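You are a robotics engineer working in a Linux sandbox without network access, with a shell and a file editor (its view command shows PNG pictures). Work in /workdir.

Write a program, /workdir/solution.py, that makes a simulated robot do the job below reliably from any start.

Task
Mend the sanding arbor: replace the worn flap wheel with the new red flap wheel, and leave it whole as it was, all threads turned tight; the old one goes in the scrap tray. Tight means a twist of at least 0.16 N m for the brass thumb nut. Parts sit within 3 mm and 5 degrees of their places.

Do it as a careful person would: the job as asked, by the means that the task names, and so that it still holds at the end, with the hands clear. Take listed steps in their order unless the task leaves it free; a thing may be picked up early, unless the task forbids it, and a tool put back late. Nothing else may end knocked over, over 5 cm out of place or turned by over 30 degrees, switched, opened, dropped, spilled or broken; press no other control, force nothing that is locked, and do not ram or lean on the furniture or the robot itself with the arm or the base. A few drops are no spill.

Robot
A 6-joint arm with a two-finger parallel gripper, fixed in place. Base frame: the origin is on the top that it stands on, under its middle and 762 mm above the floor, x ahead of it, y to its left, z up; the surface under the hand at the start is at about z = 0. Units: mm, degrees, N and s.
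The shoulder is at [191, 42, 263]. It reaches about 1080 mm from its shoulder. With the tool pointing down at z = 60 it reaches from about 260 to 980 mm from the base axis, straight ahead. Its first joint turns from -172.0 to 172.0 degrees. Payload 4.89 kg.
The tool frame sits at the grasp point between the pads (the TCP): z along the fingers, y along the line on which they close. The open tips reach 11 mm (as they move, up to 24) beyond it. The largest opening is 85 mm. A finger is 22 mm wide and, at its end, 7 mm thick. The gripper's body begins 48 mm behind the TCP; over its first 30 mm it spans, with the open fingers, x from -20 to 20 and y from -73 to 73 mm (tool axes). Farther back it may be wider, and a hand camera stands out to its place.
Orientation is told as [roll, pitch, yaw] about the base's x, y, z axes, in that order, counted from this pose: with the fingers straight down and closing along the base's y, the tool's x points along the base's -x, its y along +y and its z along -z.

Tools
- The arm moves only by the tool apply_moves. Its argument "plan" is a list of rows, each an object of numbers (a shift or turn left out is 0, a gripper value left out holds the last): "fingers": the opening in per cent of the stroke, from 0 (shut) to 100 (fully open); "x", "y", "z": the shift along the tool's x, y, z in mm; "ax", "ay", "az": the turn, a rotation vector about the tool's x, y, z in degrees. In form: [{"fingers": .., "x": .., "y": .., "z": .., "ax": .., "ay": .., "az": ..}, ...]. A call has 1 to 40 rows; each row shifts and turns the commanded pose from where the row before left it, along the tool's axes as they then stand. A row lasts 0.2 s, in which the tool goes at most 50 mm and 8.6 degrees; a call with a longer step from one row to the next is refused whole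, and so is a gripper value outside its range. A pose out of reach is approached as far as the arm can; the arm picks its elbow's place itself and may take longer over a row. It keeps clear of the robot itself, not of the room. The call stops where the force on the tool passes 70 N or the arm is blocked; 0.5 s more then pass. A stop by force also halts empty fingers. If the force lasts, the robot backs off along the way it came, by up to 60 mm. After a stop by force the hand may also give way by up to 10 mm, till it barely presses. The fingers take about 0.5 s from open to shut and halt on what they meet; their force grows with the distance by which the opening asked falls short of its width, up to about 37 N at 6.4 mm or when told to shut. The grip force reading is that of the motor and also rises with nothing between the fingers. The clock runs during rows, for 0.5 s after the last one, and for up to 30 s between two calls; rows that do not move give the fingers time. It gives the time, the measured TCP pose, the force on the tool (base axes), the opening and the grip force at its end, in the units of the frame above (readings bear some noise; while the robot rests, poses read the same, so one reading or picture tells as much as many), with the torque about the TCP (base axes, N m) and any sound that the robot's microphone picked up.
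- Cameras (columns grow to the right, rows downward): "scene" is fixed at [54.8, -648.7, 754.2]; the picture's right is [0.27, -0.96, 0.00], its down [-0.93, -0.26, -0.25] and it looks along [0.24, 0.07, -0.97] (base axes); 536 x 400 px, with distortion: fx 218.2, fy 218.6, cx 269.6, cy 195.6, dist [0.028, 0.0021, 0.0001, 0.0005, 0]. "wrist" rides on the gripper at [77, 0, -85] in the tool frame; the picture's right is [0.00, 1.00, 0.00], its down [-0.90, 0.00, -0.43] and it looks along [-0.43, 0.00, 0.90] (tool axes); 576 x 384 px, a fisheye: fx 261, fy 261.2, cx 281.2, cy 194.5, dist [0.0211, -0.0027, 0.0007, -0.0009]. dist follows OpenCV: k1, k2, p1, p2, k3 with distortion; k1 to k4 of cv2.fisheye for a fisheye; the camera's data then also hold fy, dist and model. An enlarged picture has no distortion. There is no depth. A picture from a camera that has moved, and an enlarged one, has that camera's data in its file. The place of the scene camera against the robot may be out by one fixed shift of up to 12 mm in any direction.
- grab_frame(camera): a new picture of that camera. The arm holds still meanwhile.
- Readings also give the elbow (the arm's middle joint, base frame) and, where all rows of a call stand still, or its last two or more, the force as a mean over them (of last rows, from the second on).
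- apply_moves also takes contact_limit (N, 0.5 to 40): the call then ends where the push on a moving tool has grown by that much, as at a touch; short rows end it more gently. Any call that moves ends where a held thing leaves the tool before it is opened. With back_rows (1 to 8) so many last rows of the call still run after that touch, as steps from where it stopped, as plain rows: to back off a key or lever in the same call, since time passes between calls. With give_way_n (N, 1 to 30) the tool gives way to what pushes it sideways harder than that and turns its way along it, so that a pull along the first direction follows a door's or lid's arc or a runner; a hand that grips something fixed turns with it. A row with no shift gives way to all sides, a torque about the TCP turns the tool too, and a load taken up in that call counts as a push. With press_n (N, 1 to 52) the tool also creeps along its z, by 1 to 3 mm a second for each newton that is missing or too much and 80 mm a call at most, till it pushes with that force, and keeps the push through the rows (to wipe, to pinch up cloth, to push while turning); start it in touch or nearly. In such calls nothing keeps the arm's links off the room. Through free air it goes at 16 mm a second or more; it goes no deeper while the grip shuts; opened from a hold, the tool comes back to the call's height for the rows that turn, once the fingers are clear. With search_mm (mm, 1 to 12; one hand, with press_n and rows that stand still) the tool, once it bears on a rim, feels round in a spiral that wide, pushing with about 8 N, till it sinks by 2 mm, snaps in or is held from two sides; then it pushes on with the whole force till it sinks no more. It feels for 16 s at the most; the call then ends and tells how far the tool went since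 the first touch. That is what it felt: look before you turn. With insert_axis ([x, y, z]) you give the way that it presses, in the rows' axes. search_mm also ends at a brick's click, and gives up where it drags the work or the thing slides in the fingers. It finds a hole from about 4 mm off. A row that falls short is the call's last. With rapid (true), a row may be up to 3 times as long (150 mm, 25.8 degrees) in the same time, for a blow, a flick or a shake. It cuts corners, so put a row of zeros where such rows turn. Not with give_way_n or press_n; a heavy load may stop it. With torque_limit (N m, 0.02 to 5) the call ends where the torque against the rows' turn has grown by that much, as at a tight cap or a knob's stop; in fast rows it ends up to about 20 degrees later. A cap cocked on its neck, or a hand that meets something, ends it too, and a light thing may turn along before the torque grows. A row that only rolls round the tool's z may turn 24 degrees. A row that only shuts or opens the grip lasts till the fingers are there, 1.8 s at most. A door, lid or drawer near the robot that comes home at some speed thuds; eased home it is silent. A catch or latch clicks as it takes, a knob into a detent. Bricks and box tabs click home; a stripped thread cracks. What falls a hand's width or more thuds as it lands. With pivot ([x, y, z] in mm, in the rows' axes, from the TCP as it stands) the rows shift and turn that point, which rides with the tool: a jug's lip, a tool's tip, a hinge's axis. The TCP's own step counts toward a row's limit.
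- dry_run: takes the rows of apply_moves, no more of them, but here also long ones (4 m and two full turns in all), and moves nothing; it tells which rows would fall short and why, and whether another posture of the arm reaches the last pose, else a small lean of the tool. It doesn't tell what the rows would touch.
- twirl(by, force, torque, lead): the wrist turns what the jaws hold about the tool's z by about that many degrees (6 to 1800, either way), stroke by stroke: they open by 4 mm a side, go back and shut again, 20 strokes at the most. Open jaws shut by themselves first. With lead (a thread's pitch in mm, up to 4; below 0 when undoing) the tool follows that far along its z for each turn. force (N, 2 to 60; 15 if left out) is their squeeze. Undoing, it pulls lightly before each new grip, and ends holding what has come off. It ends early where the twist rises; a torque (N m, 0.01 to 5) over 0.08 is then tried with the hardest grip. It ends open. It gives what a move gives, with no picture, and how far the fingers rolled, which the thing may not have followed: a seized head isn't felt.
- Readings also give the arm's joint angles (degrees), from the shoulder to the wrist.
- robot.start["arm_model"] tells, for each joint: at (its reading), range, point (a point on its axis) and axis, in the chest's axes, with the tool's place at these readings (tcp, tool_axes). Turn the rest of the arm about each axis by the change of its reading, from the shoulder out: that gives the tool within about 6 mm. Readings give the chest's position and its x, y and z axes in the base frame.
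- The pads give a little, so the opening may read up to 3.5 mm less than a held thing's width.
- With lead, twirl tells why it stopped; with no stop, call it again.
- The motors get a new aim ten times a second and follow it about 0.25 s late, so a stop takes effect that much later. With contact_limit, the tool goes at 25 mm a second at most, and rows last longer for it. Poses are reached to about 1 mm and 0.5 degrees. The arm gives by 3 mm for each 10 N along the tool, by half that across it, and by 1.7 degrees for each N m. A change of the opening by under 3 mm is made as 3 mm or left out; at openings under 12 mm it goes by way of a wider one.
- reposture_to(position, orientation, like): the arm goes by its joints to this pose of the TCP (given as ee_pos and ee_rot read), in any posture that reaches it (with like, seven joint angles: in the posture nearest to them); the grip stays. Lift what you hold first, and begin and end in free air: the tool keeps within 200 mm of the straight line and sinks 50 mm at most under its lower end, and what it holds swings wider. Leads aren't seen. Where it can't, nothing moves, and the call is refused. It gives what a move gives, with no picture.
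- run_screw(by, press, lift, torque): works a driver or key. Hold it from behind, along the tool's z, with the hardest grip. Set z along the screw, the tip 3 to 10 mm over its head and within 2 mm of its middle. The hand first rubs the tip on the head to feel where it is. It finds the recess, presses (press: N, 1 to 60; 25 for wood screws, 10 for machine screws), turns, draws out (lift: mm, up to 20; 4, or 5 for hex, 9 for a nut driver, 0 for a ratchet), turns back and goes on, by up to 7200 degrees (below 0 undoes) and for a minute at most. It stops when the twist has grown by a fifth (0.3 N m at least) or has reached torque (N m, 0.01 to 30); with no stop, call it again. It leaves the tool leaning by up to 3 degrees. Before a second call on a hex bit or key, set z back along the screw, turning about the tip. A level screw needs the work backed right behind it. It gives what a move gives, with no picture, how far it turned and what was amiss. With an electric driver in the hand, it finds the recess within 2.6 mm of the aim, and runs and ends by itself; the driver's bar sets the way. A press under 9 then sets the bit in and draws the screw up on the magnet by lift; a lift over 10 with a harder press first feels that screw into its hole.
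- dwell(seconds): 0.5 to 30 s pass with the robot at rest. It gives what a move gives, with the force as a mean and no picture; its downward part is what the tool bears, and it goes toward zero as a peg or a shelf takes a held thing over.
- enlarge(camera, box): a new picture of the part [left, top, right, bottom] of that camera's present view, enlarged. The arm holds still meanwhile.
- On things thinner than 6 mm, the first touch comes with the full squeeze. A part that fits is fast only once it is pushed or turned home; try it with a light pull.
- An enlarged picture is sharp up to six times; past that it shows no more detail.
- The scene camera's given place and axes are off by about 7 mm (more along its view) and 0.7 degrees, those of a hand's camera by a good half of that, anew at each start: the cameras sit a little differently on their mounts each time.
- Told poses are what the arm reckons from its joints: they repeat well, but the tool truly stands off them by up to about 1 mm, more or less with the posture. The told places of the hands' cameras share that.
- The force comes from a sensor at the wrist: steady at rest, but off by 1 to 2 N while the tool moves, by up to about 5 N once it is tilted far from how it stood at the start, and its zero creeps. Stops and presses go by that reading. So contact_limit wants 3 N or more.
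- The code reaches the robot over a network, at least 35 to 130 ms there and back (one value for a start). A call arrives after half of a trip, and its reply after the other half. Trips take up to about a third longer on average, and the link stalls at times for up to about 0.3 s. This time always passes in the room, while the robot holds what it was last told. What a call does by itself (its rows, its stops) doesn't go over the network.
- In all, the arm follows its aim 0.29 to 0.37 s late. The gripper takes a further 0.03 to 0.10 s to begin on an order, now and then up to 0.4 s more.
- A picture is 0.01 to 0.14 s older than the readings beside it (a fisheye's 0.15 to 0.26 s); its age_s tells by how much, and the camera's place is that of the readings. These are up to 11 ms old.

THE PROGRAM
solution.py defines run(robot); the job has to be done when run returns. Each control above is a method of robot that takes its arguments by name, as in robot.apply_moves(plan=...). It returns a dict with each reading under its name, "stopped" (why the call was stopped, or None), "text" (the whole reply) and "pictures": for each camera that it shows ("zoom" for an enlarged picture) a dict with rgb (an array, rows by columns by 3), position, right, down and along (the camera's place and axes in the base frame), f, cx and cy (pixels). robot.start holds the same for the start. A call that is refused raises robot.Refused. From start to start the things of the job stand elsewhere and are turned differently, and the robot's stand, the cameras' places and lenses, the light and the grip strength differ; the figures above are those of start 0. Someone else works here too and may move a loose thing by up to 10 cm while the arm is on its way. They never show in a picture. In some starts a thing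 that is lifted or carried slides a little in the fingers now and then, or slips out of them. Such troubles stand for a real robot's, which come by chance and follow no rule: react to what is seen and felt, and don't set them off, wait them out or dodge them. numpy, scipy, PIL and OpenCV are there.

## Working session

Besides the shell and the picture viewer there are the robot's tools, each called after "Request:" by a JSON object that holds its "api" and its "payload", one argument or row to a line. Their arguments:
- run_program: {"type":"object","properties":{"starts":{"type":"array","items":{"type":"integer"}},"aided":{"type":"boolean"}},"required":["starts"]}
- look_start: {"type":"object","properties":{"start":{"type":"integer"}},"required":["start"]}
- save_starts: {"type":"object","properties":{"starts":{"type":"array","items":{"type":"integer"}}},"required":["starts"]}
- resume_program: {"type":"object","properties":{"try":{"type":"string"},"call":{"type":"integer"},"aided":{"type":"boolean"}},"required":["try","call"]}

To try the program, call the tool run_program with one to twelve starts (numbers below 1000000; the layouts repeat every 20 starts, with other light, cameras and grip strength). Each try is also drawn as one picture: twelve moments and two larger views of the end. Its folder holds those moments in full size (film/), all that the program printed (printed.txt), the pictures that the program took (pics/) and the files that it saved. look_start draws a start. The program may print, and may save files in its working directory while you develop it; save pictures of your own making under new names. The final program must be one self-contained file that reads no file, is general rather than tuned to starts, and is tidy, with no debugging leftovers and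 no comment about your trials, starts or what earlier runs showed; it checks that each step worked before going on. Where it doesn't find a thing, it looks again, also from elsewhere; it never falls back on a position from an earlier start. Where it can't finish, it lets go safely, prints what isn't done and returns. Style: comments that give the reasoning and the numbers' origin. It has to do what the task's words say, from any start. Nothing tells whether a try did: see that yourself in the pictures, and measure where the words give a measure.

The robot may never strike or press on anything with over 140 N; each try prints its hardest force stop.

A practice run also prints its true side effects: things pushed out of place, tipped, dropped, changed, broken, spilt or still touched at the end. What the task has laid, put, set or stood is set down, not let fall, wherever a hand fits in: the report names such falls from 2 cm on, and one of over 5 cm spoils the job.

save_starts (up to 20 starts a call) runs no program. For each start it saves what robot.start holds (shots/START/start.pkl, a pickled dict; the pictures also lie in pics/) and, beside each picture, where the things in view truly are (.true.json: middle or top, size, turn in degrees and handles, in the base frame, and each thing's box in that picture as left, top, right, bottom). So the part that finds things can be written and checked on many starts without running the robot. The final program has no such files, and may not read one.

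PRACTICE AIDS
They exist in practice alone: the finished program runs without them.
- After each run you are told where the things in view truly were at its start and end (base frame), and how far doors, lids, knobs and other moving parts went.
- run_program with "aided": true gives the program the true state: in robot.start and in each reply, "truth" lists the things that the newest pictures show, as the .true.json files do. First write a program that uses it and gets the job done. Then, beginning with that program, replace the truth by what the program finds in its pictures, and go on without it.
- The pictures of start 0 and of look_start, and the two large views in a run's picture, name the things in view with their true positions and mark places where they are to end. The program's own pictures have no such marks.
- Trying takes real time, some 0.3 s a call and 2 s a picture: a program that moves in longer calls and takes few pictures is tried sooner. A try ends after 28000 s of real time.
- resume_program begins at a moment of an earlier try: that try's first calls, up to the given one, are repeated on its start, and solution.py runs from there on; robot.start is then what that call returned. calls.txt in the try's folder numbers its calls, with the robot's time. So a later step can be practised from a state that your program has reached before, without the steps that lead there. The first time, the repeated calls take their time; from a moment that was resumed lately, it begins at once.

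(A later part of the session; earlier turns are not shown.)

View /tmp/a.png

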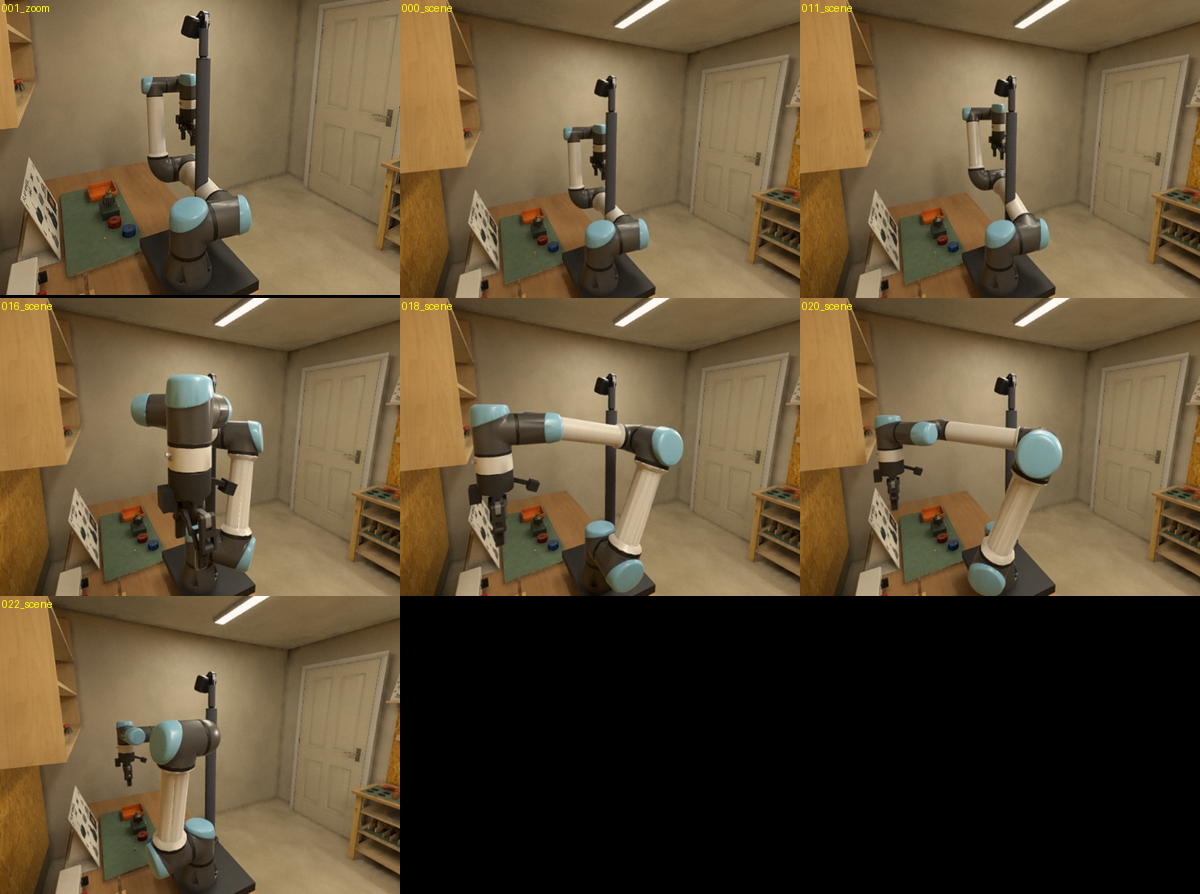

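```bash
cd /workdir; cat > dev/collect.py <<'EOF'
import numpy as np, cv2, pickle
from scipy.spatial.transform import Rotation as Rot
LOG=open('log.txt','w')
def log(*a): print(*a,file=LOG,flush=True)
R0=np.diag([-1.,1.,-1.])
def rot_of(rpy): return Rot.from_euler('xyz',rpy,degrees=True).as_matrix()@R0
def rz(d): return Rot.from_euler('z',d,degrees=True).as_matrix()
def ry(d): return Rot.from_euler('y',d,degrees=True).as_matrix()
def down(yaw): return rz(yaw)@R0
def wrap(a): return (a+180)%360-180
def truth(rep,name):
    for t in rep['truth']:
        if t['name']==name: return t
def fk(m,q):
    R=np.eye(3);t=np.zeros(3)
    for p,ax,q0,qq in zip(m['point'],m['axis'],m['at'],q):
        Rj=Rot.from_rotvec(np.array(ax)*np.radians(qq-q0)).as_matrix(); p=np.array(p)
        t=t+R@(p-Rj@p);R=R@Rj
    return R@m['tcp']+t+[0,0,263],R@np.array(m['tool_axes']).T
class Arm:
    def __init__(s,robot): s.r=robot; s.take(robot.start)
    def take(s,l):
        s.last=l; s.p=np.array(l['ee_pos'],float); s.R=rot_of(l['ee_rot']); s.q=l['joint angles']; return l
    def go(s,p,R=None,step=45,fingers=None,still=2,**kw):
        p=np.array(p,float); R=s.R if R is None else R
        yaw=lambda M: np.degrees(np.arctan2(-M[1,0],-M[0,0]))
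        bearing=lambda v: np.degrees(np.arctan2(v[1],v[0]-60)-np.arcsin(133/np.hypot(v[0]-60,v[1])))
        j6=s.q[6]+wrap(bearing(p)-bearing(s.p)); d=j6-wrap(j6-wrap(yaw(R)-yaw(s.R)))
        rv=Rot.from_matrix((rz(d)@s.R).T@R).as_rotvec()
        n=int(max(1,np.ceil(np.linalg.norm(p-s.p)/step),np.ceil((abs(d)+np.degrees(np.linalg.norm(rv)))/8)))
        rows=[];Rk=s.R
        for k in range(1,n+1):
            Rn=rz(d*k/n)@s.R@Rot.from_rotvec(rv*k/n).as_matrix()
            v=np.r_[Rk.T@(p-s.p)/n,Rot.from_matrix(Rk.T@Rn).as_rotvec(degrees=True)]
            rows.append(dict(zip('x y z ax ay az'.split(),map(float,v))));Rk=Rn
        if fingers is not None: rows[0]['fingers']=fingers
        rows+=[{}]*still
        for i in range(0,len(rows),40):
            s.take(s.r.apply_moves(plan=rows[i:i+40],**kw))
            if s.last['stopped']: break
        l=s.last; log('go',l['t'],np.round(s.p-p,1),l['ee_pos'],l['ee_rot'],'F',l['ft_force'],'w',l['gripper_width'],(l['stopped'] or '')[:60])
        return s.last
    def grip(s,f): s.take(s.r.apply_moves(plan=[{'fingers':f},{},{}])); log('grip',s.last['gripper_width'],s.last['gripper_force'],s.last['ft_force'])
def run(robot):
    a=Arm(robot); shots=[]
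    up=lambda z:np.array([0,0,z*1.])
    def look(tag,at=None,half=60):
        if at is None: r=robot.grab_frame(camera='wrist'); pic=r['pictures']['wrist']
        else:
            w=robot.start['pictures']['wrist']; v=a.R.T@(at-a.p)-[77,0,-84]
            v=np.array([v[1],-.903*v[0]-.43*v[2],-.43*v[0]+.903*v[2]]); th=np.arctan2(np.hypot(v[0],v[1]),v[2])
            u=np.array([w['cx'],w['cy']])+w['f']*th*v[:2]/np.hypot(v[0],v[1])
            r=robot.enlarge(camera='wrist',box=[int(x) for x in (u[0]-half,u[1]-half,u[0]+half,u[1]+half)]); pic=r['pictures']['zoom']
        shots.append(dict(tag=tag,pic=pic,p=a.p.copy(),R=a.R.copy(),truth=r['truth'],w=a.last['gripper_width'])); pickle.dump(shots,open('shots.pkl','wb'))
        log('  LOOK',tag,' | '.join(f"{t['name'][:5]} {t['centre']} {t['yaw']} {t['tilt']}".replace('.0','') for t in r['truth'] if t['name'][:3] in('red','bra','blu','arb') ))
        return r
    if a.q[1]<-50:
        m=robot.start['arm_model']
        a.go(a.p+up(120))
        for tgt in ([40,-15,0,90,75,90,40],[0,-28,0,112,84,90,0],[-40,-28,0,112,84,90,-40],[-80,-28,0,112,84,90,-80]):
            p,R=fk(m,tgt); a.take(robot.reposture_to(position=list(map(float,p)),orientation=[0,0,0],like=tgt))
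    t=truth(robot.start,'brass thumb nut'); c=np.array(t['centre'][:2]+[0.]); Y=t['yaw']+90
    ex=rz(Y)[:,0]
    a.go([a.p[0],a.p[1],max(330,a.p[2])])
    a.go(c+55*ex+up(330),down(Y)); look('survey')
    T=c+up(133)
    def view(yaw,rel,tilt=0):
        R=down(Y+yaw)@ry(tilt); a.go(T-R@np.array(rel,float),R); look('cal',T,48)
    s=1 if a.q[6]<0 else -1
    view(0,[0,0,130]); view(0,[60,0,45]); view(0,[0,0,45]); view(0,[0,0,45],-25); view(-90*s,[0,0,45]); view(-180*s,[0,0,45]); view(-180*s,[0,0,130])
    a.go(c+up(230),down(Y)); r=look('over')
    red=np.array(truth(r,'red flap wheel')['centre']); red[2]=0
    D=down(Y)
    if (red-c)@ex>0 and np.linalg.norm(red-c)<140: D=down(Y+180)
    if (red-c)@ex>0 and abs(np.cross(ex,red-c)[2])>60: D=down(Y)
    a.go(red+up(180),D); r=look('redfar')
    for k in range(3):
        red=np.array(truth(r,'red flap wheel')['centre']); red[2]=0
        a.go(red+up(95),D); r=look('red',red+up(42),72)
        if np.linalg.norm((truth(r,'red flap wheel')['centre']-red)[:2])<2: break
    a.go(red+up(43),step=15,contact_limit=10); r=look('red low',red+up(42),80)
    if a.last['stopped']: a.go(a.p+up(150)); return
    a.grip(0); look('red gripped',a.p,80)
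    for k,p in enumerate([red+up(70),red+up(200),c+up(200),c+120*ex+up(200),c+up(200),red+up(200),red+up(50)]):
        a.go(p,D); r=look('carry',a.p,80)
        if a.last['gripper_width']<40:
            a.go(a.p,fingers=100,still=8); look('dropped'); return
    a.go(red+up(35),step=2,contact_limit=4); a.grip(100); a.go(red+up(200)); look('end')
EOF
cp dev/collect.py solution.py
```

```text
(no output)
```

Request:
{"api": "run_program", "payload": {
  "starts": [1,2,3,5],
  "aided": true
}}

```text
start 1: the program ran to its end; ended at 55 s after 45 calls; force stops 0; side effects: none; picture: runs/010_start1/film.png
truly, at the start (base frame, mm): red flap wheel middle [255.0, -381.0, 27.0], turned 31.0 degrees; clamping flange middle [195.0, -620.0, 111.0], turned -90.0 degrees; brass thumb nut middle [195.0, -620.0, 125.0], turned -90.0 degrees; worn flap wheel middle [195.0, -620.0, 89.0], turned -90.0 degrees; scrap tray top [195.0, -825.0, 16.0], turned -90.0 degrees; extraction switch middle [475.0, -302.0, 46.0], turned to 0.0 degrees (shut 0.0, open 90.0); flap wheel leaflet middle [497.0, -627.0, 143.0], turned -91.0 degrees; drill power switch middle [475.0, -218.0, 46.0], turned to 0.0 degrees (shut 0.0, open 90.0); drill bit middle [350.0, -169.0, 65.0], turned -90.0 degrees; drill bit middle [350.0, -117.0, 65.0], turned -90.0 degrees; blue flap wheel middle [150.0, -430.0, 27.0], turned -90.0 degrees; drill bit middle [350.0, -91.0, 65.0], turned -90.0 degrees; bit stand middle [350.0, -130.0, 20.0], turned -90.0 degrees; flap wheel board middle [250.0, -620.0, 15.0], turned -90.0 degrees; arbor holder middle [195.0, -620.0, 69.0], turned -90.0 degrees
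truly, at the end (base frame, mm): red flap wheel middle [255.0, -381.0, 27.0], turned 32.0 degrees; clamping flange middle [195.0, -620.0, 111.0], turned -90.0 degrees; brass thumb nut middle [195.0, -620.0, 125.0], turned -90.0 degrees; worn flap wheel middle [195.0, -620.0, 89.0], turned -90.0 degrees; scrap tray top [195.0, -825.0, 16.0], turned -90.0 degrees; blue flap wheel middle [150.0, -430.0, 27.0], turned -90.0 degrees; drill bit middle [350.0, -169.0, 65.0], turned -90.0 degrees; extraction switch middle [475.0, -302.0, 46.0], turned to 0.0 degrees (shut 0.0, open 90.0); arbor holder middle [195.0, -620.0, 69.0], turned -90.0 degrees; flap wheel board middle [250.0, -620.0, 15.0], turned -90.0 degrees; drill bit middle [350.0, -117.0, 65.0], turned -90.0 degrees; drill power switch middle [475.0, -218.0, 46.0], turned to 0.0 degrees (shut 0.0, open 90.0); bit stand middle [350.0, -130.0, 20.0], turned -90.0 degrees; drill bit middle [350.0, -91.0, 65.0], turned -90.0 degrees; flap wheel leaflet middle [497.0, -627.0, 143.0], turned -91.0 degrees
truly, parts that move: extraction switch turns from 0 (shut) to 90 (open) degrees: 0 at the start, 0 to 0 on the way, 0 at the end; drill power switch turns from 0 (shut) to 90 (open) degrees: 0 at the start, 0 to 0 on the way, 0 at the end

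start 2: the program ran to its end; ended at 42 s after 33 calls; force stops 0; side effects: none; picture: runs/010_start2/film.png
truly, at the start (base frame, mm): red flap wheel middle [356.0, -620.0, 27.0], turned 122.0 degrees; clamping flange middle [245.0, -720.0, 111.0], turned -90.0 degrees; brass thumb nut middle [245.0, -720.0, 125.0], turned -90.0 degrees; worn flap wheel middle [245.0, -720.0, 89.0], turned -90.0 degrees; scrap tray top [245.0, -925.0, 16.0], turned -90.0 degrees; drill bit middle [400.0, -269.0, 65.0], turned -90.0 degrees; drill bit middle [400.0, -217.0, 65.0], turned -90.0 degrees; drill bit middle [400.0, -191.0, 65.0], turned -90.0 degrees; drill power switch middle [525.0, -318.0, 46.0], turned to 0.0 degrees (shut 0.0, open 90.0); bit stand middle [400.0, -230.0, 20.0], turned -90.0 degrees; extraction switch middle [525.0, -402.0, 46.0], turned to 0.0 degrees (shut 0.0, open 90.0); blue flap wheel middle [200.0, -530.0, 27.0], turned -90.0 degrees; flap wheel leaflet middle [545.0, -676.0, 143.0], turned -89.0 degrees
truly, at the end (base frame, mm): red flap wheel middle [356.0, -620.0, 27.0], turned 132.0 degrees; clamping flange middle [245.0, -720.0, 111.0], turned -90.0 degrees; brass thumb nut middle [245.0, -720.0, 125.0], turned -90.0 degrees; worn flap wheel middle [245.0, -720.0, 89.0], turned -90.0 degrees; scrap tray top [245.0, -925.0, 16.0], turned -90.0 degrees; flap wheel leaflet middle [545.0, -676.0, 143.0], turned -89.0 degrees; flap wheel board middle [300.0, -720.0, 15.0], turned -90.0 degrees; arbor holder middle [245.0, -720.0, 69.0], turned -90.0 degrees; blue flap wheel middle [200.0, -530.0, 27.0], turned -90.0 degrees; extraction switch middle [525.0, -402.0, 46.0], turned to 0.0 degrees (shut 0.0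, open 90.0); scrap tray middle [245.0, -925.0, 30.0], turned -90.0 degrees; drill bit middle [400.0, -269.0, 65.0], turned -90.0 degrees; drill power switch middle [525.0, -318.0, 46.0], turned to 0.0 degrees (shut 0.0, open 90.0); drill bit middle [400.0, -217.0, 65.0], turned -90.0 degrees; bit stand middle [400.0, -230.0, 20.0], turned -90.0 degrees; drill bit middle [400.0, -191.0, 65.0], turned -90.0 degrees
truly, parts that move: drill power switch turns from 0 (shut) to 90 (open) degrees: 0 at the start, 0 to 0 on the way, 0 at the end; extraction switch turns from 0 (shut) to 90 (open) degrees: 0 at the start, 0 to 0 on the way, 0 at the end

start 3: the program ran to its end; ended at 35 s after 26 calls; force stops 0; side effects: none; picture: runs/010_start3/film.png
truly, at the start (base frame, mm): red flap wheel middle [298.0, -518.0, 27.0], turned -30.0 degrees; clamping flange middle [195.0, -670.0, 111.0], turned -90.0 degrees; brass thumb nut middle [195.0, -670.0, 125.0], turned -90.0 degrees; worn flap wheel middle [195.0, -670.0, 89.0], turned -90.0 degrees; scrap tray top [195.0, -875.0, 16.0], turned -90.0 degrees; extraction switch middle [475.0, -352.0, 46.0], turned to 0.0 degrees (shut 0.0, open 90.0); drill bit middle [350.0, -219.0, 65.0], turned -90.0 degrees; drill power switch middle [475.0, -268.0, 46.0], turned to 0.0 degrees (shut 0.0, open 90.0); flap wheel leaflet middle [493.0, -686.0, 143.0], turned -90.0 degrees; blue flap wheel middle [150.0, -480.0, 27.0], turned -90.0 degrees; drill bit middle [350.0, -167.0, 65.0], turned -90.0 degrees; drill bit middle [350.0, -141.0, 65.0], turned -90.0 degrees; bit stand middle [350.0, -180.0, 20.0], turned -90.0 degrees; flap wheel board middle [250.0, -670.0, 15.0], turned -90.0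 degrees; arbor holder middle [195.0, -670.0, 69.0], turned -90.0 degrees
truly, at the end (base frame, mm): red flap wheel middle [337.0, -465.0, 27.0], turned -32.0 degrees; clamping flange middle [195.0, -670.0, 111.0], turned -90.0 degrees; brass thumb nut middle [195.0, -670.0, 125.0], turned -90.0 degrees; worn flap wheel middle [195.0, -670.0, 89.0], turned -90.0 degrees; scrap tray top [195.0, -875.0, 16.0], turned -90.0 degrees; blue flap wheel middle [150.0, -480.0, 27.0], turned -90.0 degrees; arbor holder middle [195.0, -670.0, 69.0], turned -90.0 degrees; flap wheel board middle [250.0, -670.0, 15.0], turned -90.0 degrees; flap wheel leaflet middle [493.0, -686.0, 143.0], turned -90.0 degrees; drill bit middle [350.0, -219.0, 65.0], turned -90.0 degrees; drill power switch middle [475.0, -268.0, 46.0], turned to 0.0 degrees (shut 0.0, open 90.0); drill bit middle [350.0, -167.0, 65.0], turned -90.0 degrees; bit stand middle [350.0, -180.0, 20.0], turned -90.0 degrees; drill bit middle [350.0, -141.0, 65.0], turned -90.0 degrees; scrap tray middle [195.0, -875.0, 30.0], turned -90.0 degrees
truly, parts that move: extraction switch turns from 0 (shut) to 90 (open) degrees: 0 at the start, 0 to 0 on the way, 0 at the end; drill power switch turns from 0 (shut) to 90 (open) degrees: 0 at the start, 0 to 0 on the way, 0 at the end

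start 5: the program ran to its end; ended at 51 s after 45 calls; force stops 0; side effects: none; picture: runs/010_start5/film.png
truly, at the start (base frame, mm): red flap wheel middle [93.0, -657.0, 25.0], turned -164.0 degrees; clamping flange middle [195.0, -670.0, 111.0], turned -90.0 degrees; brass thumb nut middle [195.0, -670.0, 125.0], turned -90.0 degrees; worn flap wheel middle [195.0, -670.0, 89.0], turned -90.0 degrees; scrap tray top [195.0, -875.0, 16.0], turned -90.0 degrees; blue flap wheel middle [150.0, -480.0, 27.0], turned -90.0 degrees; arbor holder middle [195.0, -670.0, 69.0], turned -90.0 degrees; flap wheel board middle [250.0, -670.0, 15.0], turned -90.0 degrees
truly, at the end (base frame, mm): red flap wheel middle [93.0, -657.0, 25.0], turned -165.0 degrees; clamping flange middle [195.0, -670.0, 111.0], turned -90.0 degrees; brass thumb nut middle [195.0, -670.0, 125.0], turned -90.0 degrees; worn flap wheel middle [195.0, -670.0, 89.0], turned -90.0 degrees; scrap tray top [195.0, -875.0, 16.0], turned -90.0 degrees; arbor holder middle [195.0, -670.0, 69.0], turned -90.0 degrees; flap wheel board middle [250.0, -670.0, 15.0], turned -90.0 degrees; blue flap wheel middle [150.0, -480.0, 27.0], turned -90.0 degrees; scrap tray middle [195.0, -875.0, 30.0], turned -90.0 degrees; flap wheel leaflet middle [490.0, -670.0, 143.0], turned -90.0 degrees
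truly, parts that move: extraction switch turns from 0 (shut) to 90 (open) degrees: 0 at the start, 0 to 0 on the way, 0 at the end
```

```bash
cd /workdir; ls runs; for d in runs/01[0-3]*; do echo $d; grep -E "LOOK (over|red|carry|drop|end)|stopped|grip" $d/log.txt | sed -E 's/brass [^|]*\|?//; s/blue [^|]*\|?//; s/arbor [^|]*\|?//' | cut -c1-150; done
```

```text
002_start0
003_start0
004_start0
005_start0
006_start0
007_start0
008_start16
009_start16
010_start1
010_start2
010_start3
010_start5
runs/010_start1
  LOOK over red f [255, -381, 27] 31 0 |   
  LOOK redfar red f [255, -381, 27] 31 0 |   
  LOOK red red f [255, -381, 27] 31 0 |   
  LOOK red low red f [255, -381, 27] 31 0 |   
grip 57.7 43.2 [-0.4, -0.5, 0.6]
  LOOK red gripped red f [255, -382, 27] 31 0 |   
  LOOK carry red f [255, -381, 53] 31 1 |   
  LOOK carry red f [255, -380, 184] 31 0 |   
  LOOK carry red f [196, -621, 184] 32 0 |   
  LOOK carry red f [315, -620, 184] 31 0 |   
  LOOK carry red f [195, -620, 183] 31 0 |   
  LOOK carry red f [255, -380, 185] 31 1 |   
  LOOK carry red f [255, -381, 34] 32 0 |   
go 51.7 [ 0.1 -0.5  8.5] [255.1, -381.5, 43.5] [0.0, 0.2, 0.4] F [-0.3, -0.4, 0.8] w 57.7 stopped in row 6: the force on the tool changed by as much a
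grip 85.0 0.0 [-0.3, -0.7, 0.4]
  LOOK end red f [255, -381, 27] 32 0 |   
runs/010_start2
  LOOK over red f [356, -620, 27] 122 0 |   
  LOOK redfar red f [356, -620, 27] 122 0 |   
  LOOK red red f [356, -620, 27] 122 0 |   
  LOOK red low red f [356, -620, 27] 122 0 |   
grip 57.7 43.9 [0.3, 0.5, 2.6]
  LOOK red gripped red f [356, -620, 27] 123 0 |   
  LOOK carry red f [356, -620, 52] 123 0 |   
go 38.2 [ -0.6   0.1 -13.4] [355.4, -619.9, 186.6] [-0.4, 0.0, -0.1] F [-0.6, 0.6, -0.3] w 0.0 stopped in row 3: the held thing left the tool; the com
  LOOK carry red f [356, -620, 27] 132 0 |   
  LOOK dropped red f [356, -620, 27] 132 0 |   
runs/010_start3
  LOOK over red f [298, -518, 27] -30 0 |   
  LOOK redfar red f [298, -518, 27] -30 0 |   
  LOOK red red f [298, -518, 27] -30 0 |   
go 33.0 [ 0.5 -0.6  9.5] [298.5, -518.6, 52.5] [0.1, 0.0, 0.0] F [0.3, -1.7, 2.1] w 85.0 stopped in row 4: the force on the tool changed by as much a
  LOOK red low red f [337, -465, 27] -32 0 |   
runs/010_start5
  LOOK over red f [93, -657, 25] -164 24 |   
  LOOK redfar red f [93, -657, 25] -164 24 |   
  LOOK red red f [93, -657, 25] -164 24 |   
  LOOK red low red f [93, -657, 25] -164 24 |   
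grip 58.0 34.5 [-0.8, 0.8, 2.6]
  LOOK red gripped red f [92, -657, 25] -165 23 |   
  LOOK carry red f [93, -657, 51] -164 24 |   
  LOOK carry red f [94, -657, 182] -164 23 |   
  LOOK carry red f [196, -671, 183] -165 24 |   
  LOOK carry red f [315, -670, 181] -164 23 |   
  LOOK carry red f [195, -670, 182] -165 24 |   
  LOOK carry red f [93, -657, 182] -164 23 |   
  LOOK carry red f [93, -657, 32] -165 23 |   
go 48.1 [-0.1 -0.4  8.6] [92.9, -657.4, 43.6] [-0.3, 0.0, -0.2] F [-0.5, 0.2, 0.2] w 58.0 stopped in row 6: the force on the tool changed by as much a
grip 84.8 0.0 [-0.2, 0.3, 0.1]
  LOOK end red f [93, -657, 25] -165 24 |   
```

Request:
{"api": "run_program", "payload": {
  "starts": [4,6,7,8,9,10,11,12,13,14,16,18],
  "aided": true
}}

```text
start 4: the program ran to its end; ended at 42 s after 35 calls; force stops 0; side effects: none; picture: runs/011_start4/film.png
truly, at the start (base frame, mm): red flap wheel middle [316.0, -450.0, 27.0], turned 103.0 degrees; clamping flange middle [195.0, -670.0, 111.0], turned -90.0 degrees; brass thumb nut middle [195.0, -670.0, 125.0], turned -90.0 degrees; worn flap wheel middle [195.0, -670.0, 89.0], turned -90.0 degrees; scrap tray top [195.0, -875.0, 16.0], turned -90.0 degrees; blue flap wheel middle [150.0, -480.0, 27.0], turned -90.0 degrees; arbor holder middle [195.0, -670.0, 69.0], turned -90.0 degrees; flap wheel board middle [250.0, -670.0, 15.0], turned -90.0 degrees; drill bit middle [350.0, -219.0, 65.0], turned -90.0 degrees
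truly, at the end (base frame, mm): red flap wheel middle [282.0, -511.0, 27.0], turned 103.0 degrees; clamping flange middle [195.0, -670.0, 111.0], turned -90.0 degrees; brass thumb nut middle [195.0, -670.0, 125.0], turned -90.0 degrees; worn flap wheel middle [195.0, -670.0, 89.0], turned -90.0 degrees; scrap tray top [195.0, -875.0, 16.0], turned -90.0 degrees; arbor holder middle [195.0, -670.0, 69.0], turned -90.0 degrees; flap wheel board middle [250.0, -670.0, 15.0], turned -90.0 degrees; blue flap wheel middle [150.0, -480.0, 27.0], turned -90.0 degrees; flap wheel leaflet middle [490.0, -670.0, 143.0], turned -90.0 degrees; scrap tray middle [195.0, -875.0, 30.0], turned -90.0 degrees; extraction switch middle [475.0, -352.0, 46.0], turned to 0.0 degrees (shut 0.0, open 90.0); drill bit middle [350.0, -219.0, 65.0], turned -90.0 degrees; drill power switch middle [475.0, -268.0, 46.0], turned to 0.0 degrees (shut 0.0, open 90.0)
truly, parts that move: extraction switch turns from 0 (shut) to 90 (open) degrees: 0 at the start, 0 to 0 on the way, 0 at the end; drill power switch turns from 0 (shut) to 90 (open) degrees: 0 at the start, 0 to 0 on the way, 0 at the end

start 6: the program ran to its end; ended at 52 s after 45 calls; force stops 0; side effects: none; picture: runs/011_start6/film.png
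truly, at the start (base frame, mm): red flap wheel middle [207.0, -554.0, 27.0], turned -88.0 degrees; clamping flange middle [195.0, -670.0, 111.0], turned -90.0 degrees; brass thumb nut middle [195.0, -670.0, 125.0], turned -90.0 degrees; worn flap wheel middle [195.0, -670.0, 89.0], turned -90.0 degrees; scrap tray top [195.0, -875.0, 16.0], turned -90.0 degrees; arbor holder middle [195.0, -670.0, 69.0], turned -90.0 degrees; blue flap wheel middle [150.0, -480.0, 27.0], turned -90.0 degrees; flap wheel board middle [250.0, -670.0, 15.0], turned -90.0 degrees
truly, at the end (base frame, mm): red flap wheel middle [208.0, -554.0, 27.0], turned -84.0 degrees; clamping flange middle [195.0, -670.0, 111.0], turned -90.0 degrees; brass thumb nut middle [195.0, -670.0, 125.0], turned -90.0 degrees; worn flap wheel middle [195.0, -670.0, 89.0], turned -90.0 degrees; scrap tray top [195.0, -875.0, 16.0], turned -90.0 degrees; blue flap wheel middle [150.0, -480.0, 27.0], turned -90.0 degrees; arbor holder middle [195.0, -670.0, 69.0], turned -90.0 degrees; flap wheel board middle [250.0, -670.0, 15.0], turned -90.0 degrees; flap wheel leaflet middle [490.0, -670.0, 143.0], turned -90.0 degrees; scrap tray middle [195.0, -875.0, 30.0], turned -90.0 degrees; extraction switch middle [475.0, -352.0, 46.0], turned to 0.0 degrees (shut 0.0, open 90.0); drill bit middle [350.0, -219.0, 65.0], turned -90.0 degrees; drill bit middle [350.0, -167.0, 65.0], turned -90.0 degrees; bit stand middle [350.0, -180.0, 20.0], turned -90.0 degrees
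truly, parts that move: extraction switch turns from 0 (shut) to 90 (open) degrees: 0 at the start, 0 to 0 on the way, 0 at the end; drill power switch turns from 0 (shut) to 90 (open) degrees: 0 at the start, 0 to 0 on the way, 0 at the end

start 7: the program ran to its end; ended at 53 s after 45 calls; force stops 0; side effects: none; picture: runs/011_start7/film.png
truly, at the start (base frame, mm): red flap wheel middle [118.0, -619.0, 27.0], turned -179.0 degrees; clamping flange middle [195.0, -720.0, 111.0], turned -90.0 degrees; brass thumb nut middle [195.0, -720.0, 125.0], turned -90.0 degrees; worn flap wheel middle [195.0, -720.0, 89.0], turned -90.0 degrees; scrap tray top [195.0, -925.0, 16.0], turned -90.0 degrees; extraction switch middle [475.0, -402.0, 46.0], turned to 0.0 degrees (shut 0.0, open 90.0); drill bit middle [350.0, -269.0, 65.0], turned -90.0 degrees; drill power switch middle [475.0, -318.0, 46.0], turned to 0.0 degrees (shut 0.0, open 90.0); flap wheel leaflet middle [490.0, -720.0, 143.0], turned -90.0 degrees; blue flap wheel middle [150.0, -530.0, 27.0], turned -90.0 degrees; drill bit middle [350.0, -217.0, 65.0], turned -90.0 degrees; drill bit middle [350.0, -191.0, 65.0], turned -90.0 degrees; bit stand middle [350.0, -230.0, 20.0], turned -90.0 degrees; arbor holder middle [195.0, -720.0, 69.0], turned -90.0 degrees; flap wheel board middle [250.0, -720.0, 15.0], turned -90.0 degrees
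truly, at the end (base frame, mm): red flap wheel middle [118.0, -619.0, 27.0], turned -179.0 degrees; clamping flange middle [195.0, -720.0, 111.0], turned -90.0 degrees; brass thumb nut middle [195.0, -720.0, 125.0], turned -90.0 degrees; worn flap wheel middle [195.0, -720.0, 89.0], turned -90.0 degrees; scrap tray top [195.0, -925.0, 16.0], turned -90.0 degrees; blue flap wheel middle [150.0, -530.0, 27.0], turned -90.0 degrees; arbor holder middle [195.0, -720.0, 69.0], turned -90.0 degrees; flap wheel board middle [250.0, -720.0, 15.0], turned -90.0 degrees; scrap tray middle [195.0, -925.0, 30.0], turned -90.0 degrees; flap wheel leaflet middle [490.0, -720.0, 143.0], turned -90.0 degrees; drill bit middle [350.0, -269.0, 65.0], turned -90.0 degrees; extraction switch middle [475.0, -402.0, 46.0], turned to 0.0 degrees (shut 0.0, open 90.0)
truly, parts that move: extraction switch turns from 0 (shut) to 90 (open) degrees: 0 at the start, 0 to 0 on the way, 0 at the end; drill power switch turns from 0 (shut) to 90 (open) degrees: 0 at the start, 0 to 0 on the way, 0 at the end

start 8: the program ran to its end; ended at 52 s after 45 calls; force stops 0; side effects: none; picture: runs/011_start8/film.png
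truly, at the start (base frame, mm): red flap wheel middle [301.0, -408.0, 27.0], turned 95.0 degrees; clamping flange middle [195.0, -570.0, 111.0], turned -90.0 degrees; brass thumb nut middle [195.0, -570.0, 125.0], turned -90.0 degrees; worn flap wheel middle [195.0, -570.0, 89.0], turned -90.0 degrees; scrap tray top [195.0, -775.0, 16.0], turned -90.0 degrees; flap wheel leaflet middle [490.0, -570.0, 143.0], turned -90.0 degrees; extraction switch middle [475.0, -252.0, 46.0], turned to 0.0 degrees (shut 0.0, open 90.0); flap wheel board middle [250.0, -570.0, 15.0], turned -90.0 degrees; arbor holder middle [195.0, -570.0, 69.0], turned -90.0 degrees; drill power switch middle [475.0, -168.0, 46.0], turned to 0.0 degrees (shut 0.0, open 90.0); blue flap wheel middle [150.0, -380.0, 27.0], turned -90.0 degrees; drill bit middle [350.0, -119.0, 65.0], turned -90.0 degrees
truly, at the end (base frame, mm): red flap wheel middle [301.0, -408.0, 27.0], turned 99.0 degrees; clamping flange middle [195.0, -570.0, 111.0], turned -90.0 degrees; brass thumb nut middle [195.0, -570.0, 125.0], turned -90.0 degrees; worn flap wheel middle [195.0, -570.0, 89.0], turned -90.0 degrees; scrap tray top [195.0, -775.0, 16.0], turned -90.0 degrees; blue flap wheel middle [150.0, -380.0, 27.0], turned -90.0 degrees; arbor holder middle [195.0, -570.0, 69.0], turned -90.0 degrees; flap wheel board middle [250.0, -570.0, 15.0], turned -90.0 degrees; flap wheel leaflet middle [490.0, -570.0, 143.0], turned -90.0 degrees; drill bit middle [350.0, -119.0, 65.0], turned -90.0 degrees; drill power switch middle [475.0, -168.0, 46.0], turned to 0.0 degrees (shut 0.0, open 90.0); drill bit middle [350.0, -67.0, 65.0], turned -90.0 degrees; bit stand middle [350.0, -80.0, 20.0], turned -90.0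 degrees; drill bit middle [350.0, -41.0, 65.0], turned -90.0 degrees; scrap tray middle [195.0, -775.0, 30.0], turned -90.0 degrees
truly, parts that move: extraction switch turns from 0 (shut) to 90 (open) degrees: 0 at the start, 0 to 0 on the way, 0 at the end; drill power switch turns from 0 (shut) to 90 (open) degrees: 0 at the start, 0 to 0 on the way, 0 at the end

start 9: the program ran to its end; ended at 53 s after 45 calls; force stops 0; side effects: none; picture: runs/011_start9/film.png
truly, at the start (base frame, mm): red flap wheel middle [320.0, -504.0, 27.0], turned 106.0 degrees; clamping flange middle [245.0, -620.0, 111.0], turned -90.0 degrees; brass thumb nut middle [245.0, -620.0, 125.0], turned -90.0 degrees; worn flap wheel middle [245.0, -620.0, 89.0], turned -90.0 degrees; scrap tray top [245.0, -825.0, 16.0], turned -90.0 degrees; extraction switch middle [525.0, -302.0, 46.0], turned to 0.0 degrees (shut 0.0, open 90.0); drill bit middle [400.0, -169.0, 65.0], turned -90.0 degrees; drill power switch middle [525.0, -218.0, 46.0], turned to 0.0 degrees (shut 0.0, open 90.0); flap wheel leaflet middle [544.0, -595.0, 143.0], turned -90.0 degrees; drill bit middle [400.0, -117.0, 65.0], turned -90.0 degrees; drill bit middle [400.0, -91.0, 65.0], turned -90.0 degrees; blue flap wheel middle [200.0, -430.0, 27.0], turned -90.0 degrees; bit stand middle [400.0, -130.0, 20.0], turned -90.0 degrees; plywood strip middle [609.0, -692.0, 576.0], turned -90.0 degrees
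truly, at the end (base frame, mm): red flap wheel middle [320.0, -503.0, 27.0], turned 104.0 degrees; clamping flange middle [245.0, -620.0, 111.0], turned -90.0 degrees; brass thumb nut middle [245.0, -620.0, 125.0], turned -90.0 degrees; worn flap wheel middle [245.0, -620.0, 89.0], turned -90.0 degrees; scrap tray top [245.0, -825.0, 16.0], turned -90.0 degrees; arbor holder middle [245.0, -620.0, 69.0], turned -90.0 degrees; blue flap wheel middle [200.0, -430.0, 27.0], turned -90.0 degrees; flap wheel board middle [300.0, -620.0, 15.0], turned -90.0 degrees; flap wheel leaflet middle [544.0, -595.0, 143.0], turned -90.0 degrees; extraction switch middle [525.0, -302.0, 46.0], turned to 0.0 degrees (shut 0.0, open 90.0); drill bit middle [400.0, -169.0, 65.0], turned -90.0 degrees; scrap tray middle [245.0, -825.0, 30.0], turned -90.0 degrees; drill power switch middle [525.0, -218.0, 46.0], turned to 0.0 degrees (shut 0.0, open 90.0); drill bit middle [400.0, -117.0, 65.0], turned -90.0 degrees; bit stand middle [400.0, -130.0, 20.0], turned -90.0 degrees; drill bit middle [400.0, -91.0, 65.0], turned -90.0 degrees
truly, parts that move: extraction switch turns from 0 (shut) to 90 (open) degrees: 0 at the start, 0 to 0 on the way, 0 at the end; drill power switch turns from 0 (shut) to 90 (open) degrees: 0 at the start, 0 to 0 on the way, 0 at the end

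start 10: the program ran to its end; ended at 54 s after 45 calls; force stops 0; side effects: none; picture: runs/011_start10/film.png
truly, at the start (base frame, mm): red flap wheel middle [225.0, -391.0, 27.0], turned -141.0 degrees; clamping flange middle [145.0, -670.0, 111.0], turned -90.0 degrees; brass thumb nut middle [145.0, -670.0, 125.0], turned -90.0 degrees; worn flap wheel middle [145.0, -670.0, 89.0], turned -90.0 degrees; scrap tray top [145.0, -875.0, 16.0], turned -90.0 degrees; blue flap wheel middle [100.0, -480.0, 27.0], turned -90.0 degrees; arbor holder middle [145.0, -670.0, 69.0], turned -90.0 degrees; flap wheel board middle [200.0, -670.0, 15.0], turned -90.0 degrees; scrap tray middle [145.0, -875.0, 30.0], turned -90.0 degrees
truly, at the end (base frame, mm): red flap wheel middle [225.0, -391.0, 27.0], turned -141.0 degrees; clamping flange middle [145.0, -670.0, 111.0], turned -90.0 degrees; brass thumb nut middle [145.0, -670.0, 125.0], turned -90.0 degrees; worn flap wheel middle [145.0, -670.0, 89.0], turned -90.0 degrees; scrap tray top [145.0, -875.0, 16.0], turned -90.0 degrees; drill bit middle [300.0, -219.0, 65.0], turned -90.0 degrees; blue flap wheel middle [100.0, -480.0, 27.0], turned -90.0 degrees; extraction switch middle [425.0, -352.0, 46.0], turned to 0.0 degrees (shut 0.0, open 90.0); drill bit middle [300.0, -167.0, 65.0], turned -90.0 degrees; drill power switch middle [425.0, -268.0, 46.0], turned to 0.0 degrees (shut 0.0, open 90.0); bit stand middle [300.0, -180.0, 20.0], turned -90.0 degrees; drill bit middle [300.0, -141.0, 65.0], turned -90.0 degrees; arbor holder middle [145.0, -670.0, 69.0], turned -90.0 degrees; flap wheel board middle [200.0, -670.0, 15.0], turned -90.0 degrees; flap wheel leaflet middle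 [440.0, -670.0, 143.0], turned -90.0 degrees
truly, parts that move: extraction switch turns from 0 (shut) to 90 (open) degrees: 0 at the start, 0 to 0 on the way, 0 at the end; drill power switch turns from 0 (shut) to 90 (open) degrees: 0 at the start, 0 to 0 on the way, 0 at the end

start 11: the program ran to its end; ended at 53 s after 45 calls; force stops 0; side effects: none; picture: runs/011_start11/film.png
truly, at the start (base frame, mm): red flap wheel middle [267.0, -392.0, 27.0], turned -53.0 degrees; clamping flange middle [245.0, -670.0, 111.0], turned -90.0 degrees; brass thumb nut middle [245.0, -670.0, 125.0], turned -90.0 degrees; worn flap wheel middle [245.0, -670.0, 89.0], turned -90.0 degrees; scrap tray top [245.0, -875.0, 16.0], turned -90.0 degrees
truly, at the end (base frame, mm): red flap wheel middle [267.0, -392.0, 27.0], turned -53.0 degrees; clamping flange middle [245.0, -670.0, 111.0], turned -90.0 degrees; brass thumb nut middle [245.0, -670.0, 125.0], turned -90.0 degrees; worn flap wheel middle [245.0, -670.0, 89.0], turned -90.0 degrees; scrap tray top [245.0, -875.0, 16.0], turned -90.0 degrees; blue flap wheel middle [200.0, -480.0, 27.0], turned -90.0 degrees; drill bit middle [400.0, -219.0, 65.0], turned -90.0 degrees; drill bit middle [400.0, -167.0, 65.0], turned -90.0 degrees; extraction switch middle [525.0, -352.0, 46.0], turned to 0.0 degrees (shut 0.0, open 90.0); bit stand middle [400.0, -180.0, 20.0], turned -90.0 degrees; drill bit middle [400.0, -141.0, 65.0], turned -90.0 degrees; drill power switch middle [525.0, -268.0, 46.0], turned to 0.0 degrees (shut 0.0, open 90.0); arbor holder middle [245.0, -670.0, 69.0], turned -90.0 degrees; flap wheel board middle [300.0, -670.0, 15.0], turned -90.0 degrees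; flap wheel leaflet middle [539.0, -670.0, 143.0], turned -90.0 degrees
truly, parts that move: extraction switch turns from 0 (shut) to 90 (open) degrees: 0 at the start, 0 to 0 on the way, 0 at the end; drill power switch turns from 0 (shut) to 90 (open) degrees: 0 at the start, 0 to 0 on the way, 0 at the end

start 12: the program ran to its end; ended at 53 s after 45 calls; force stops 0; side effects: none; picture: runs/011_start12/film.png
truly, at the start (base frame, mm): red flap wheel middle [3.0, -732.0, 27.0], turned 8.0 degrees; clamping flange middle [95.0, -720.0, 111.0], turned -90.0 degrees; brass thumb nut middle [95.0, -720.0, 125.0], turned -90.0 degrees; worn flap wheel middle [95.0, -720.0, 89.0], turned -90.0 degrees; scrap tray top [95.0, -925.0, 16.0], turned -90.0 degrees; blue flap wheel middle [50.0, -530.0, 27.0], turned -90.0 degrees; arbor holder middle [95.0, -720.0, 69.0], turned -90.0 degrees; flap wheel board middle [150.0, -720.0, 15.0], turned -90.0 degrees; drill bit middle [250.0, -269.0, 65.0], turned -90.0 degrees; extraction switch middle [375.0, -402.0, 46.0], turned to 0.0 degrees (shut 0.0, open 90.0); flap wheel leaflet middle [389.0, -720.0, 143.0], turned -90.0 degrees; drill bit middle [250.0, -217.0, 65.0], turned -90.0 degrees
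truly, at the end (base frame, mm): red flap wheel middle [3.0, -732.0, 27.0], turned 0.0 degrees; clamping flange middle [95.0, -720.0, 111.0], turned -90.0 degrees; brass thumb nut middle [95.0, -720.0, 125.0], turned -90.0 degrees; worn flap wheel middle [95.0, -720.0, 89.0], turned -90.0 degrees; scrap tray top [95.0, -925.0, 16.0], turned -90.0 degrees; arbor holder middle [95.0, -720.0, 69.0], turned -90.0 degrees; flap wheel board middle [150.0, -720.0, 15.0], turned -90.0 degrees; blue flap wheel middle [50.0, -530.0, 27.0], turned -90.0 degrees; scrap tray middle [95.0, -925.0, 30.0], turned -90.0 degrees; flap wheel leaflet middle [389.0, -720.0, 143.0], turned -90.0 degrees
truly, parts that move: extraction switch turns from 0 (shut) to 90 (open) degrees: 0 at the start, 0 to 0 on the way, 0 at the end

start 13: the program ran to its end; ended at 55 s after 45 calls; force stops 0; side effects: none; picture: runs/011_start13/film.png
truly, at the start (base frame, mm): red flap wheel middle [315.0, -338.0, 27.0], turned 157.0 degrees; clamping flange middle [245.0, -620.0, 111.0], turned -90.0 degrees; brass thumb nut middle [245.0, -620.0, 125.0], turned -90.0 degrees; worn flap wheel middle [245.0, -620.0, 89.0], turned -90.0 degrees; scrap tray top [245.0, -825.0, 16.0], turned -90.0 degrees; blue flap wheel middle [200.0, -430.0, 27.0], turned -90.0 degrees; arbor holder middle [245.0, -620.0, 69.0], turned -90.0 degrees; flap wheel board middle [300.0, -620.0, 15.0], turned -90.0 degrees; drill bit middle [400.0, -169.0, 65.0], turned -90.0 degrees; extraction switch middle [525.0, -302.0, 46.0], turned to 0.0 degrees (shut 0.0, open 90.0); drill bit middle [400.0, -117.0, 65.0], turned -90.0 degrees; flap wheel leaflet middle [545.0, -627.0, 143.0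], turned -89.0 degrees
truly, at the end (base frame, mm): red flap wheel middle [316.0, -339.0, 27.0], turned 157.0 degrees; clamping flange middle [245.0, -620.0, 111.0], turned -90.0 degrees; brass thumb nut middle [245.0, -620.0, 125.0], turned -90.0 degrees; worn flap wheel middle [245.0, -620.0, 89.0], turned -90.0 degrees; blue flap wheel middle [200.0, -430.0, 27.0], turned -90.0 degrees; drill bit middle [400.0, -169.0, 65.0], turned -90.0 degrees; extraction switch middle [525.0, -302.0, 46.0], turned to 0.0 degrees (shut 0.0, open 90.0); drill bit middle [400.0, -117.0, 65.0], turned -90.0 degrees; drill power switch middle [525.0, -218.0, 46.0], turned to 0.0 degrees (shut 0.0, open 90.0); bit stand middle [400.0, -130.0, 20.0], turned -90.0 degrees; drill bit middle [400.0, -91.0, 65.0], turned -90.0 degrees; arbor holder middle [245.0, -620.0, 69.0], turned -90.0 degrees; flap wheel board middle [300.0, -620.0, 15.0], turned -90.0 degrees; flap wheel leaflet middle [545.0, -627.0, 143.0], turned -89.0 degrees
truly, parts that move: extraction switch turns from 0 (shut) to 90 (open) degrees: 0 at the start, 0 to 0 on the way, 0 at the end; drill power switch turns from 0 (shut) to 90 (open) degrees: 0 at the start, 0 to 0 on the way, 0 at the end

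start 14: the program ran to its end; ended at 50 s after 45 calls; force stops 0; side effects: none; picture: runs/011_start14/film.png
truly, at the start (base frame, mm): red flap wheel middle [210.0, -504.0, 27.0], turned -29.0 degrees; clamping flange middle [95.0, -670.0, 111.0], turned -90.0 degrees; brass thumb nut middle [95.0, -670.0, 125.0], turned -90.0 degrees; worn flap wheel middle [95.0, -670.0, 89.0], turned -90.0 degrees; scrap tray top [95.0, -875.0, 16.0], turned -90.0 degrees; arbor holder middle [95.0, -670.0, 69.0], turned -90.0 degrees; flap wheel board middle [150.0, -670.0, 15.0], turned -90.0 degrees; flap wheel leaflet middle [395.0, -768.0, 143.0], turned -90.0 degrees; blue flap wheel middle [50.0, -480.0, 27.0], turned -90.0 degrees; extraction switch middle [375.0, -352.0, 46.0], turned to 0.0 degrees (shut 0.0, open 90.0); scrap tray middle [95.0, -875.0, 30.0], turned -90.0 degrees
truly, at the end (base frame, mm): red flap wheel middle [209.0, -504.0, 27.0], turned -29.0 degrees; clamping flange middle [95.0, -670.0, 111.0], turned -90.0 degrees; brass thumb nut middle [95.0, -670.0, 125.0], turned -90.0 degrees; worn flap wheel middle [95.0, -670.0, 89.0], turned -90.0 degrees; scrap tray top [95.0, -875.0, 16.0], turned -90.0 degrees; blue flap wheel middle [50.0, -480.0, 27.0], turned -90.0 degrees; arbor holder middle [95.0, -670.0, 69.0], turned -90.0 degrees; flap wheel board middle [150.0, -670.0, 15.0], turned -90.0 degrees; extraction switch middle [375.0, -352.0, 46.0], turned to 0.0 degrees (shut 0.0, open 90.0); drill bit middle [250.0, -219.0, 65.0], turned -90.0 degrees; drill power switch middle [375.0, -268.0, 46.0], turned to 0.0 degrees (shut 0.0, open 90.0); flap wheel leaflet middle [395.0, -768.0, 143.0], turned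 -90.0 degrees; drill bit middle [250.0, -167.0, 65.0], turned -90.0 degrees; bit stand middle [250.0, -180.0, 20.0], turned -90.0 degrees; drill bit middle [250.0, -141.0, 65.0], turned -90.0 degrees; scrap tray middle [95.0, -875.0, 30.0], turned -90.0 degrees
truly, parts that move: extraction switch turns from 0 (shut) to 90 (open) degrees: 0 at the start, 0 to 0 on the way, 0 at the end; drill power switch turns from 0 (shut) to 90 (open) degrees: 0 at the start, 0 to 0 on the way, 0 at the end

start 16: the program ran to its end; ended at 44 s after 31 calls; force stops 0; side effects: none; picture: runs/011_start16/film.png
truly, at the start (base frame, mm): red flap wheel middle [191.0, -467.0, 27.0], turned -156.0 degrees; clamping flange middle [195.0, -570.0, 111.0], turned -90.0 degrees; brass thumb nut middle [195.0, -570.0, 125.0], turned -90.0 degrees; worn flap wheel middle [195.0, -570.0, 89.0], turned -90.0 degrees; scrap tray top [195.0, -775.0, 16.0], turned -90.0 degrees
truly, at the end (base frame, mm): red flap wheel middle [191.0, -467.0, 27.0], turned -156.0 degrees; clamping flange middle [195.0, -570.0, 111.0], turned -90.0 degrees; brass thumb nut middle [195.0, -570.0, 125.0], turned -90.0 degrees; worn flap wheel middle [195.0, -571.0, 89.0], turned -90.0 degrees; scrap tray top [195.0, -775.0, 16.0], turned -90.0 degrees; arbor holder middle [195.0, -570.0, 69.0], turned -90.0 degrees; blue flap wheel middle [150.0, -380.0, 27.0], turned -90.0 degrees; flap wheel board middle [250.0, -570.0, 15.0], turned -90.0 degrees; flap wheel leaflet middle [489.0, -570.0, 143.0], turned -90.0 degrees; scrap tray middle [195.0, -775.0, 30.0], turned -90.0 degrees; extraction switch middle [475.0, -252.0, 46.0], turned to 0.0 degrees (shut 0.0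, open 90.0); drill bit middle [350.0, -119.0, 65.0], turned -90.0 degrees; drill power switch middle [475.0, -168.0, 46.0], turned to 0.0 degrees (shut 0.0, open 90.0)
truly, parts that move: drill power switch turns from 0 (shut) to 90 (open) degrees: 0 at the start, 0 to 0 on the way, 0 at the end; extraction switch turns from 0 (shut) to 90 (open) degrees: 0 at the start, 0 to 0 on the way, 0 at the end

start 18: the program ran to its end; ended at 58 s after 45 calls; force stops 0; side effects: none; picture: runs/011_start18/film.png
truly, at the start (base frame, mm): red flap wheel middle [84.0, 552.0, 27.0], turned -122.0 degrees; clamping flange middle [265.0, 612.0, 111.0], turned 45.0 degrees; brass thumb nut middle [265.0, 612.0, 125.0], turned 45.0 degrees; worn flap wheel middle [265.0, 612.0, 89.0], turned 45.0 degrees; scrap tray top [410.0, 757.0, 16.0], turned 45.0 degrees; blue flap wheel middle [163.0, 445.0, 27.0], turned 45.0 degrees; arbor holder middle [265.0, 612.0, 69.0], turned 45.0 degrees; flap wheel board middle [226.0, 650.0, 15.0], turned 45.0 degrees
truly, at the end (base frame, mm): red flap wheel middle [84.0, 551.0, 27.0], turned -122.0 degrees; clamping flange middle [265.0, 612.0, 111.0], turned 45.0 degrees; brass thumb nut middle [265.0, 612.0, 125.0], turned 45.0 degrees; worn flap wheel middle [265.0, 612.0, 89.0], turned 45.0 degrees; scrap tray top [410.0, 757.0, 16.0], turned 45.0 degrees; blue flap wheel middle [163.0, 445.0, 27.0], turned 45.0 degrees; arbor holder middle [265.0, 612.0, 69.0], turned 45.0 degrees; flap wheel board middle [226.0, 650.0, 15.0], turned 45.0 degrees; flap wheel leaflet middle [57.0, 820.0, 143.0], turned 45.0 degrees; drill bit middle [-163.0, 402.0, 65.0], turned 45.0 degrees; drill power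 switch middle [-217.0, 525.0, 46.0], turned to 0.0 degrees (shut 0.0, open 90.0); drill bit middle [-200.0, 366.0, 65.0], turned 45.0 degrees; bit stand middle [-191.0, 375.0, 20.0], turned 45.0 degrees; drill bit middle [-218.0, 347.0, 65.0], turned 45.0 degrees; scrap tray middle [410.0, 757.0, 30.0], turned 45.0 degrees
truly, parts that move: extraction switch turns from 0 (shut) to 90 (open) degrees: 0 at the start, 0 to 0 on the way, 0 at the end; drill power switch turns from 0 (shut) to 90 (open) degrees: 0 at the start, 0 to 0 on the way, 0 at the end
```

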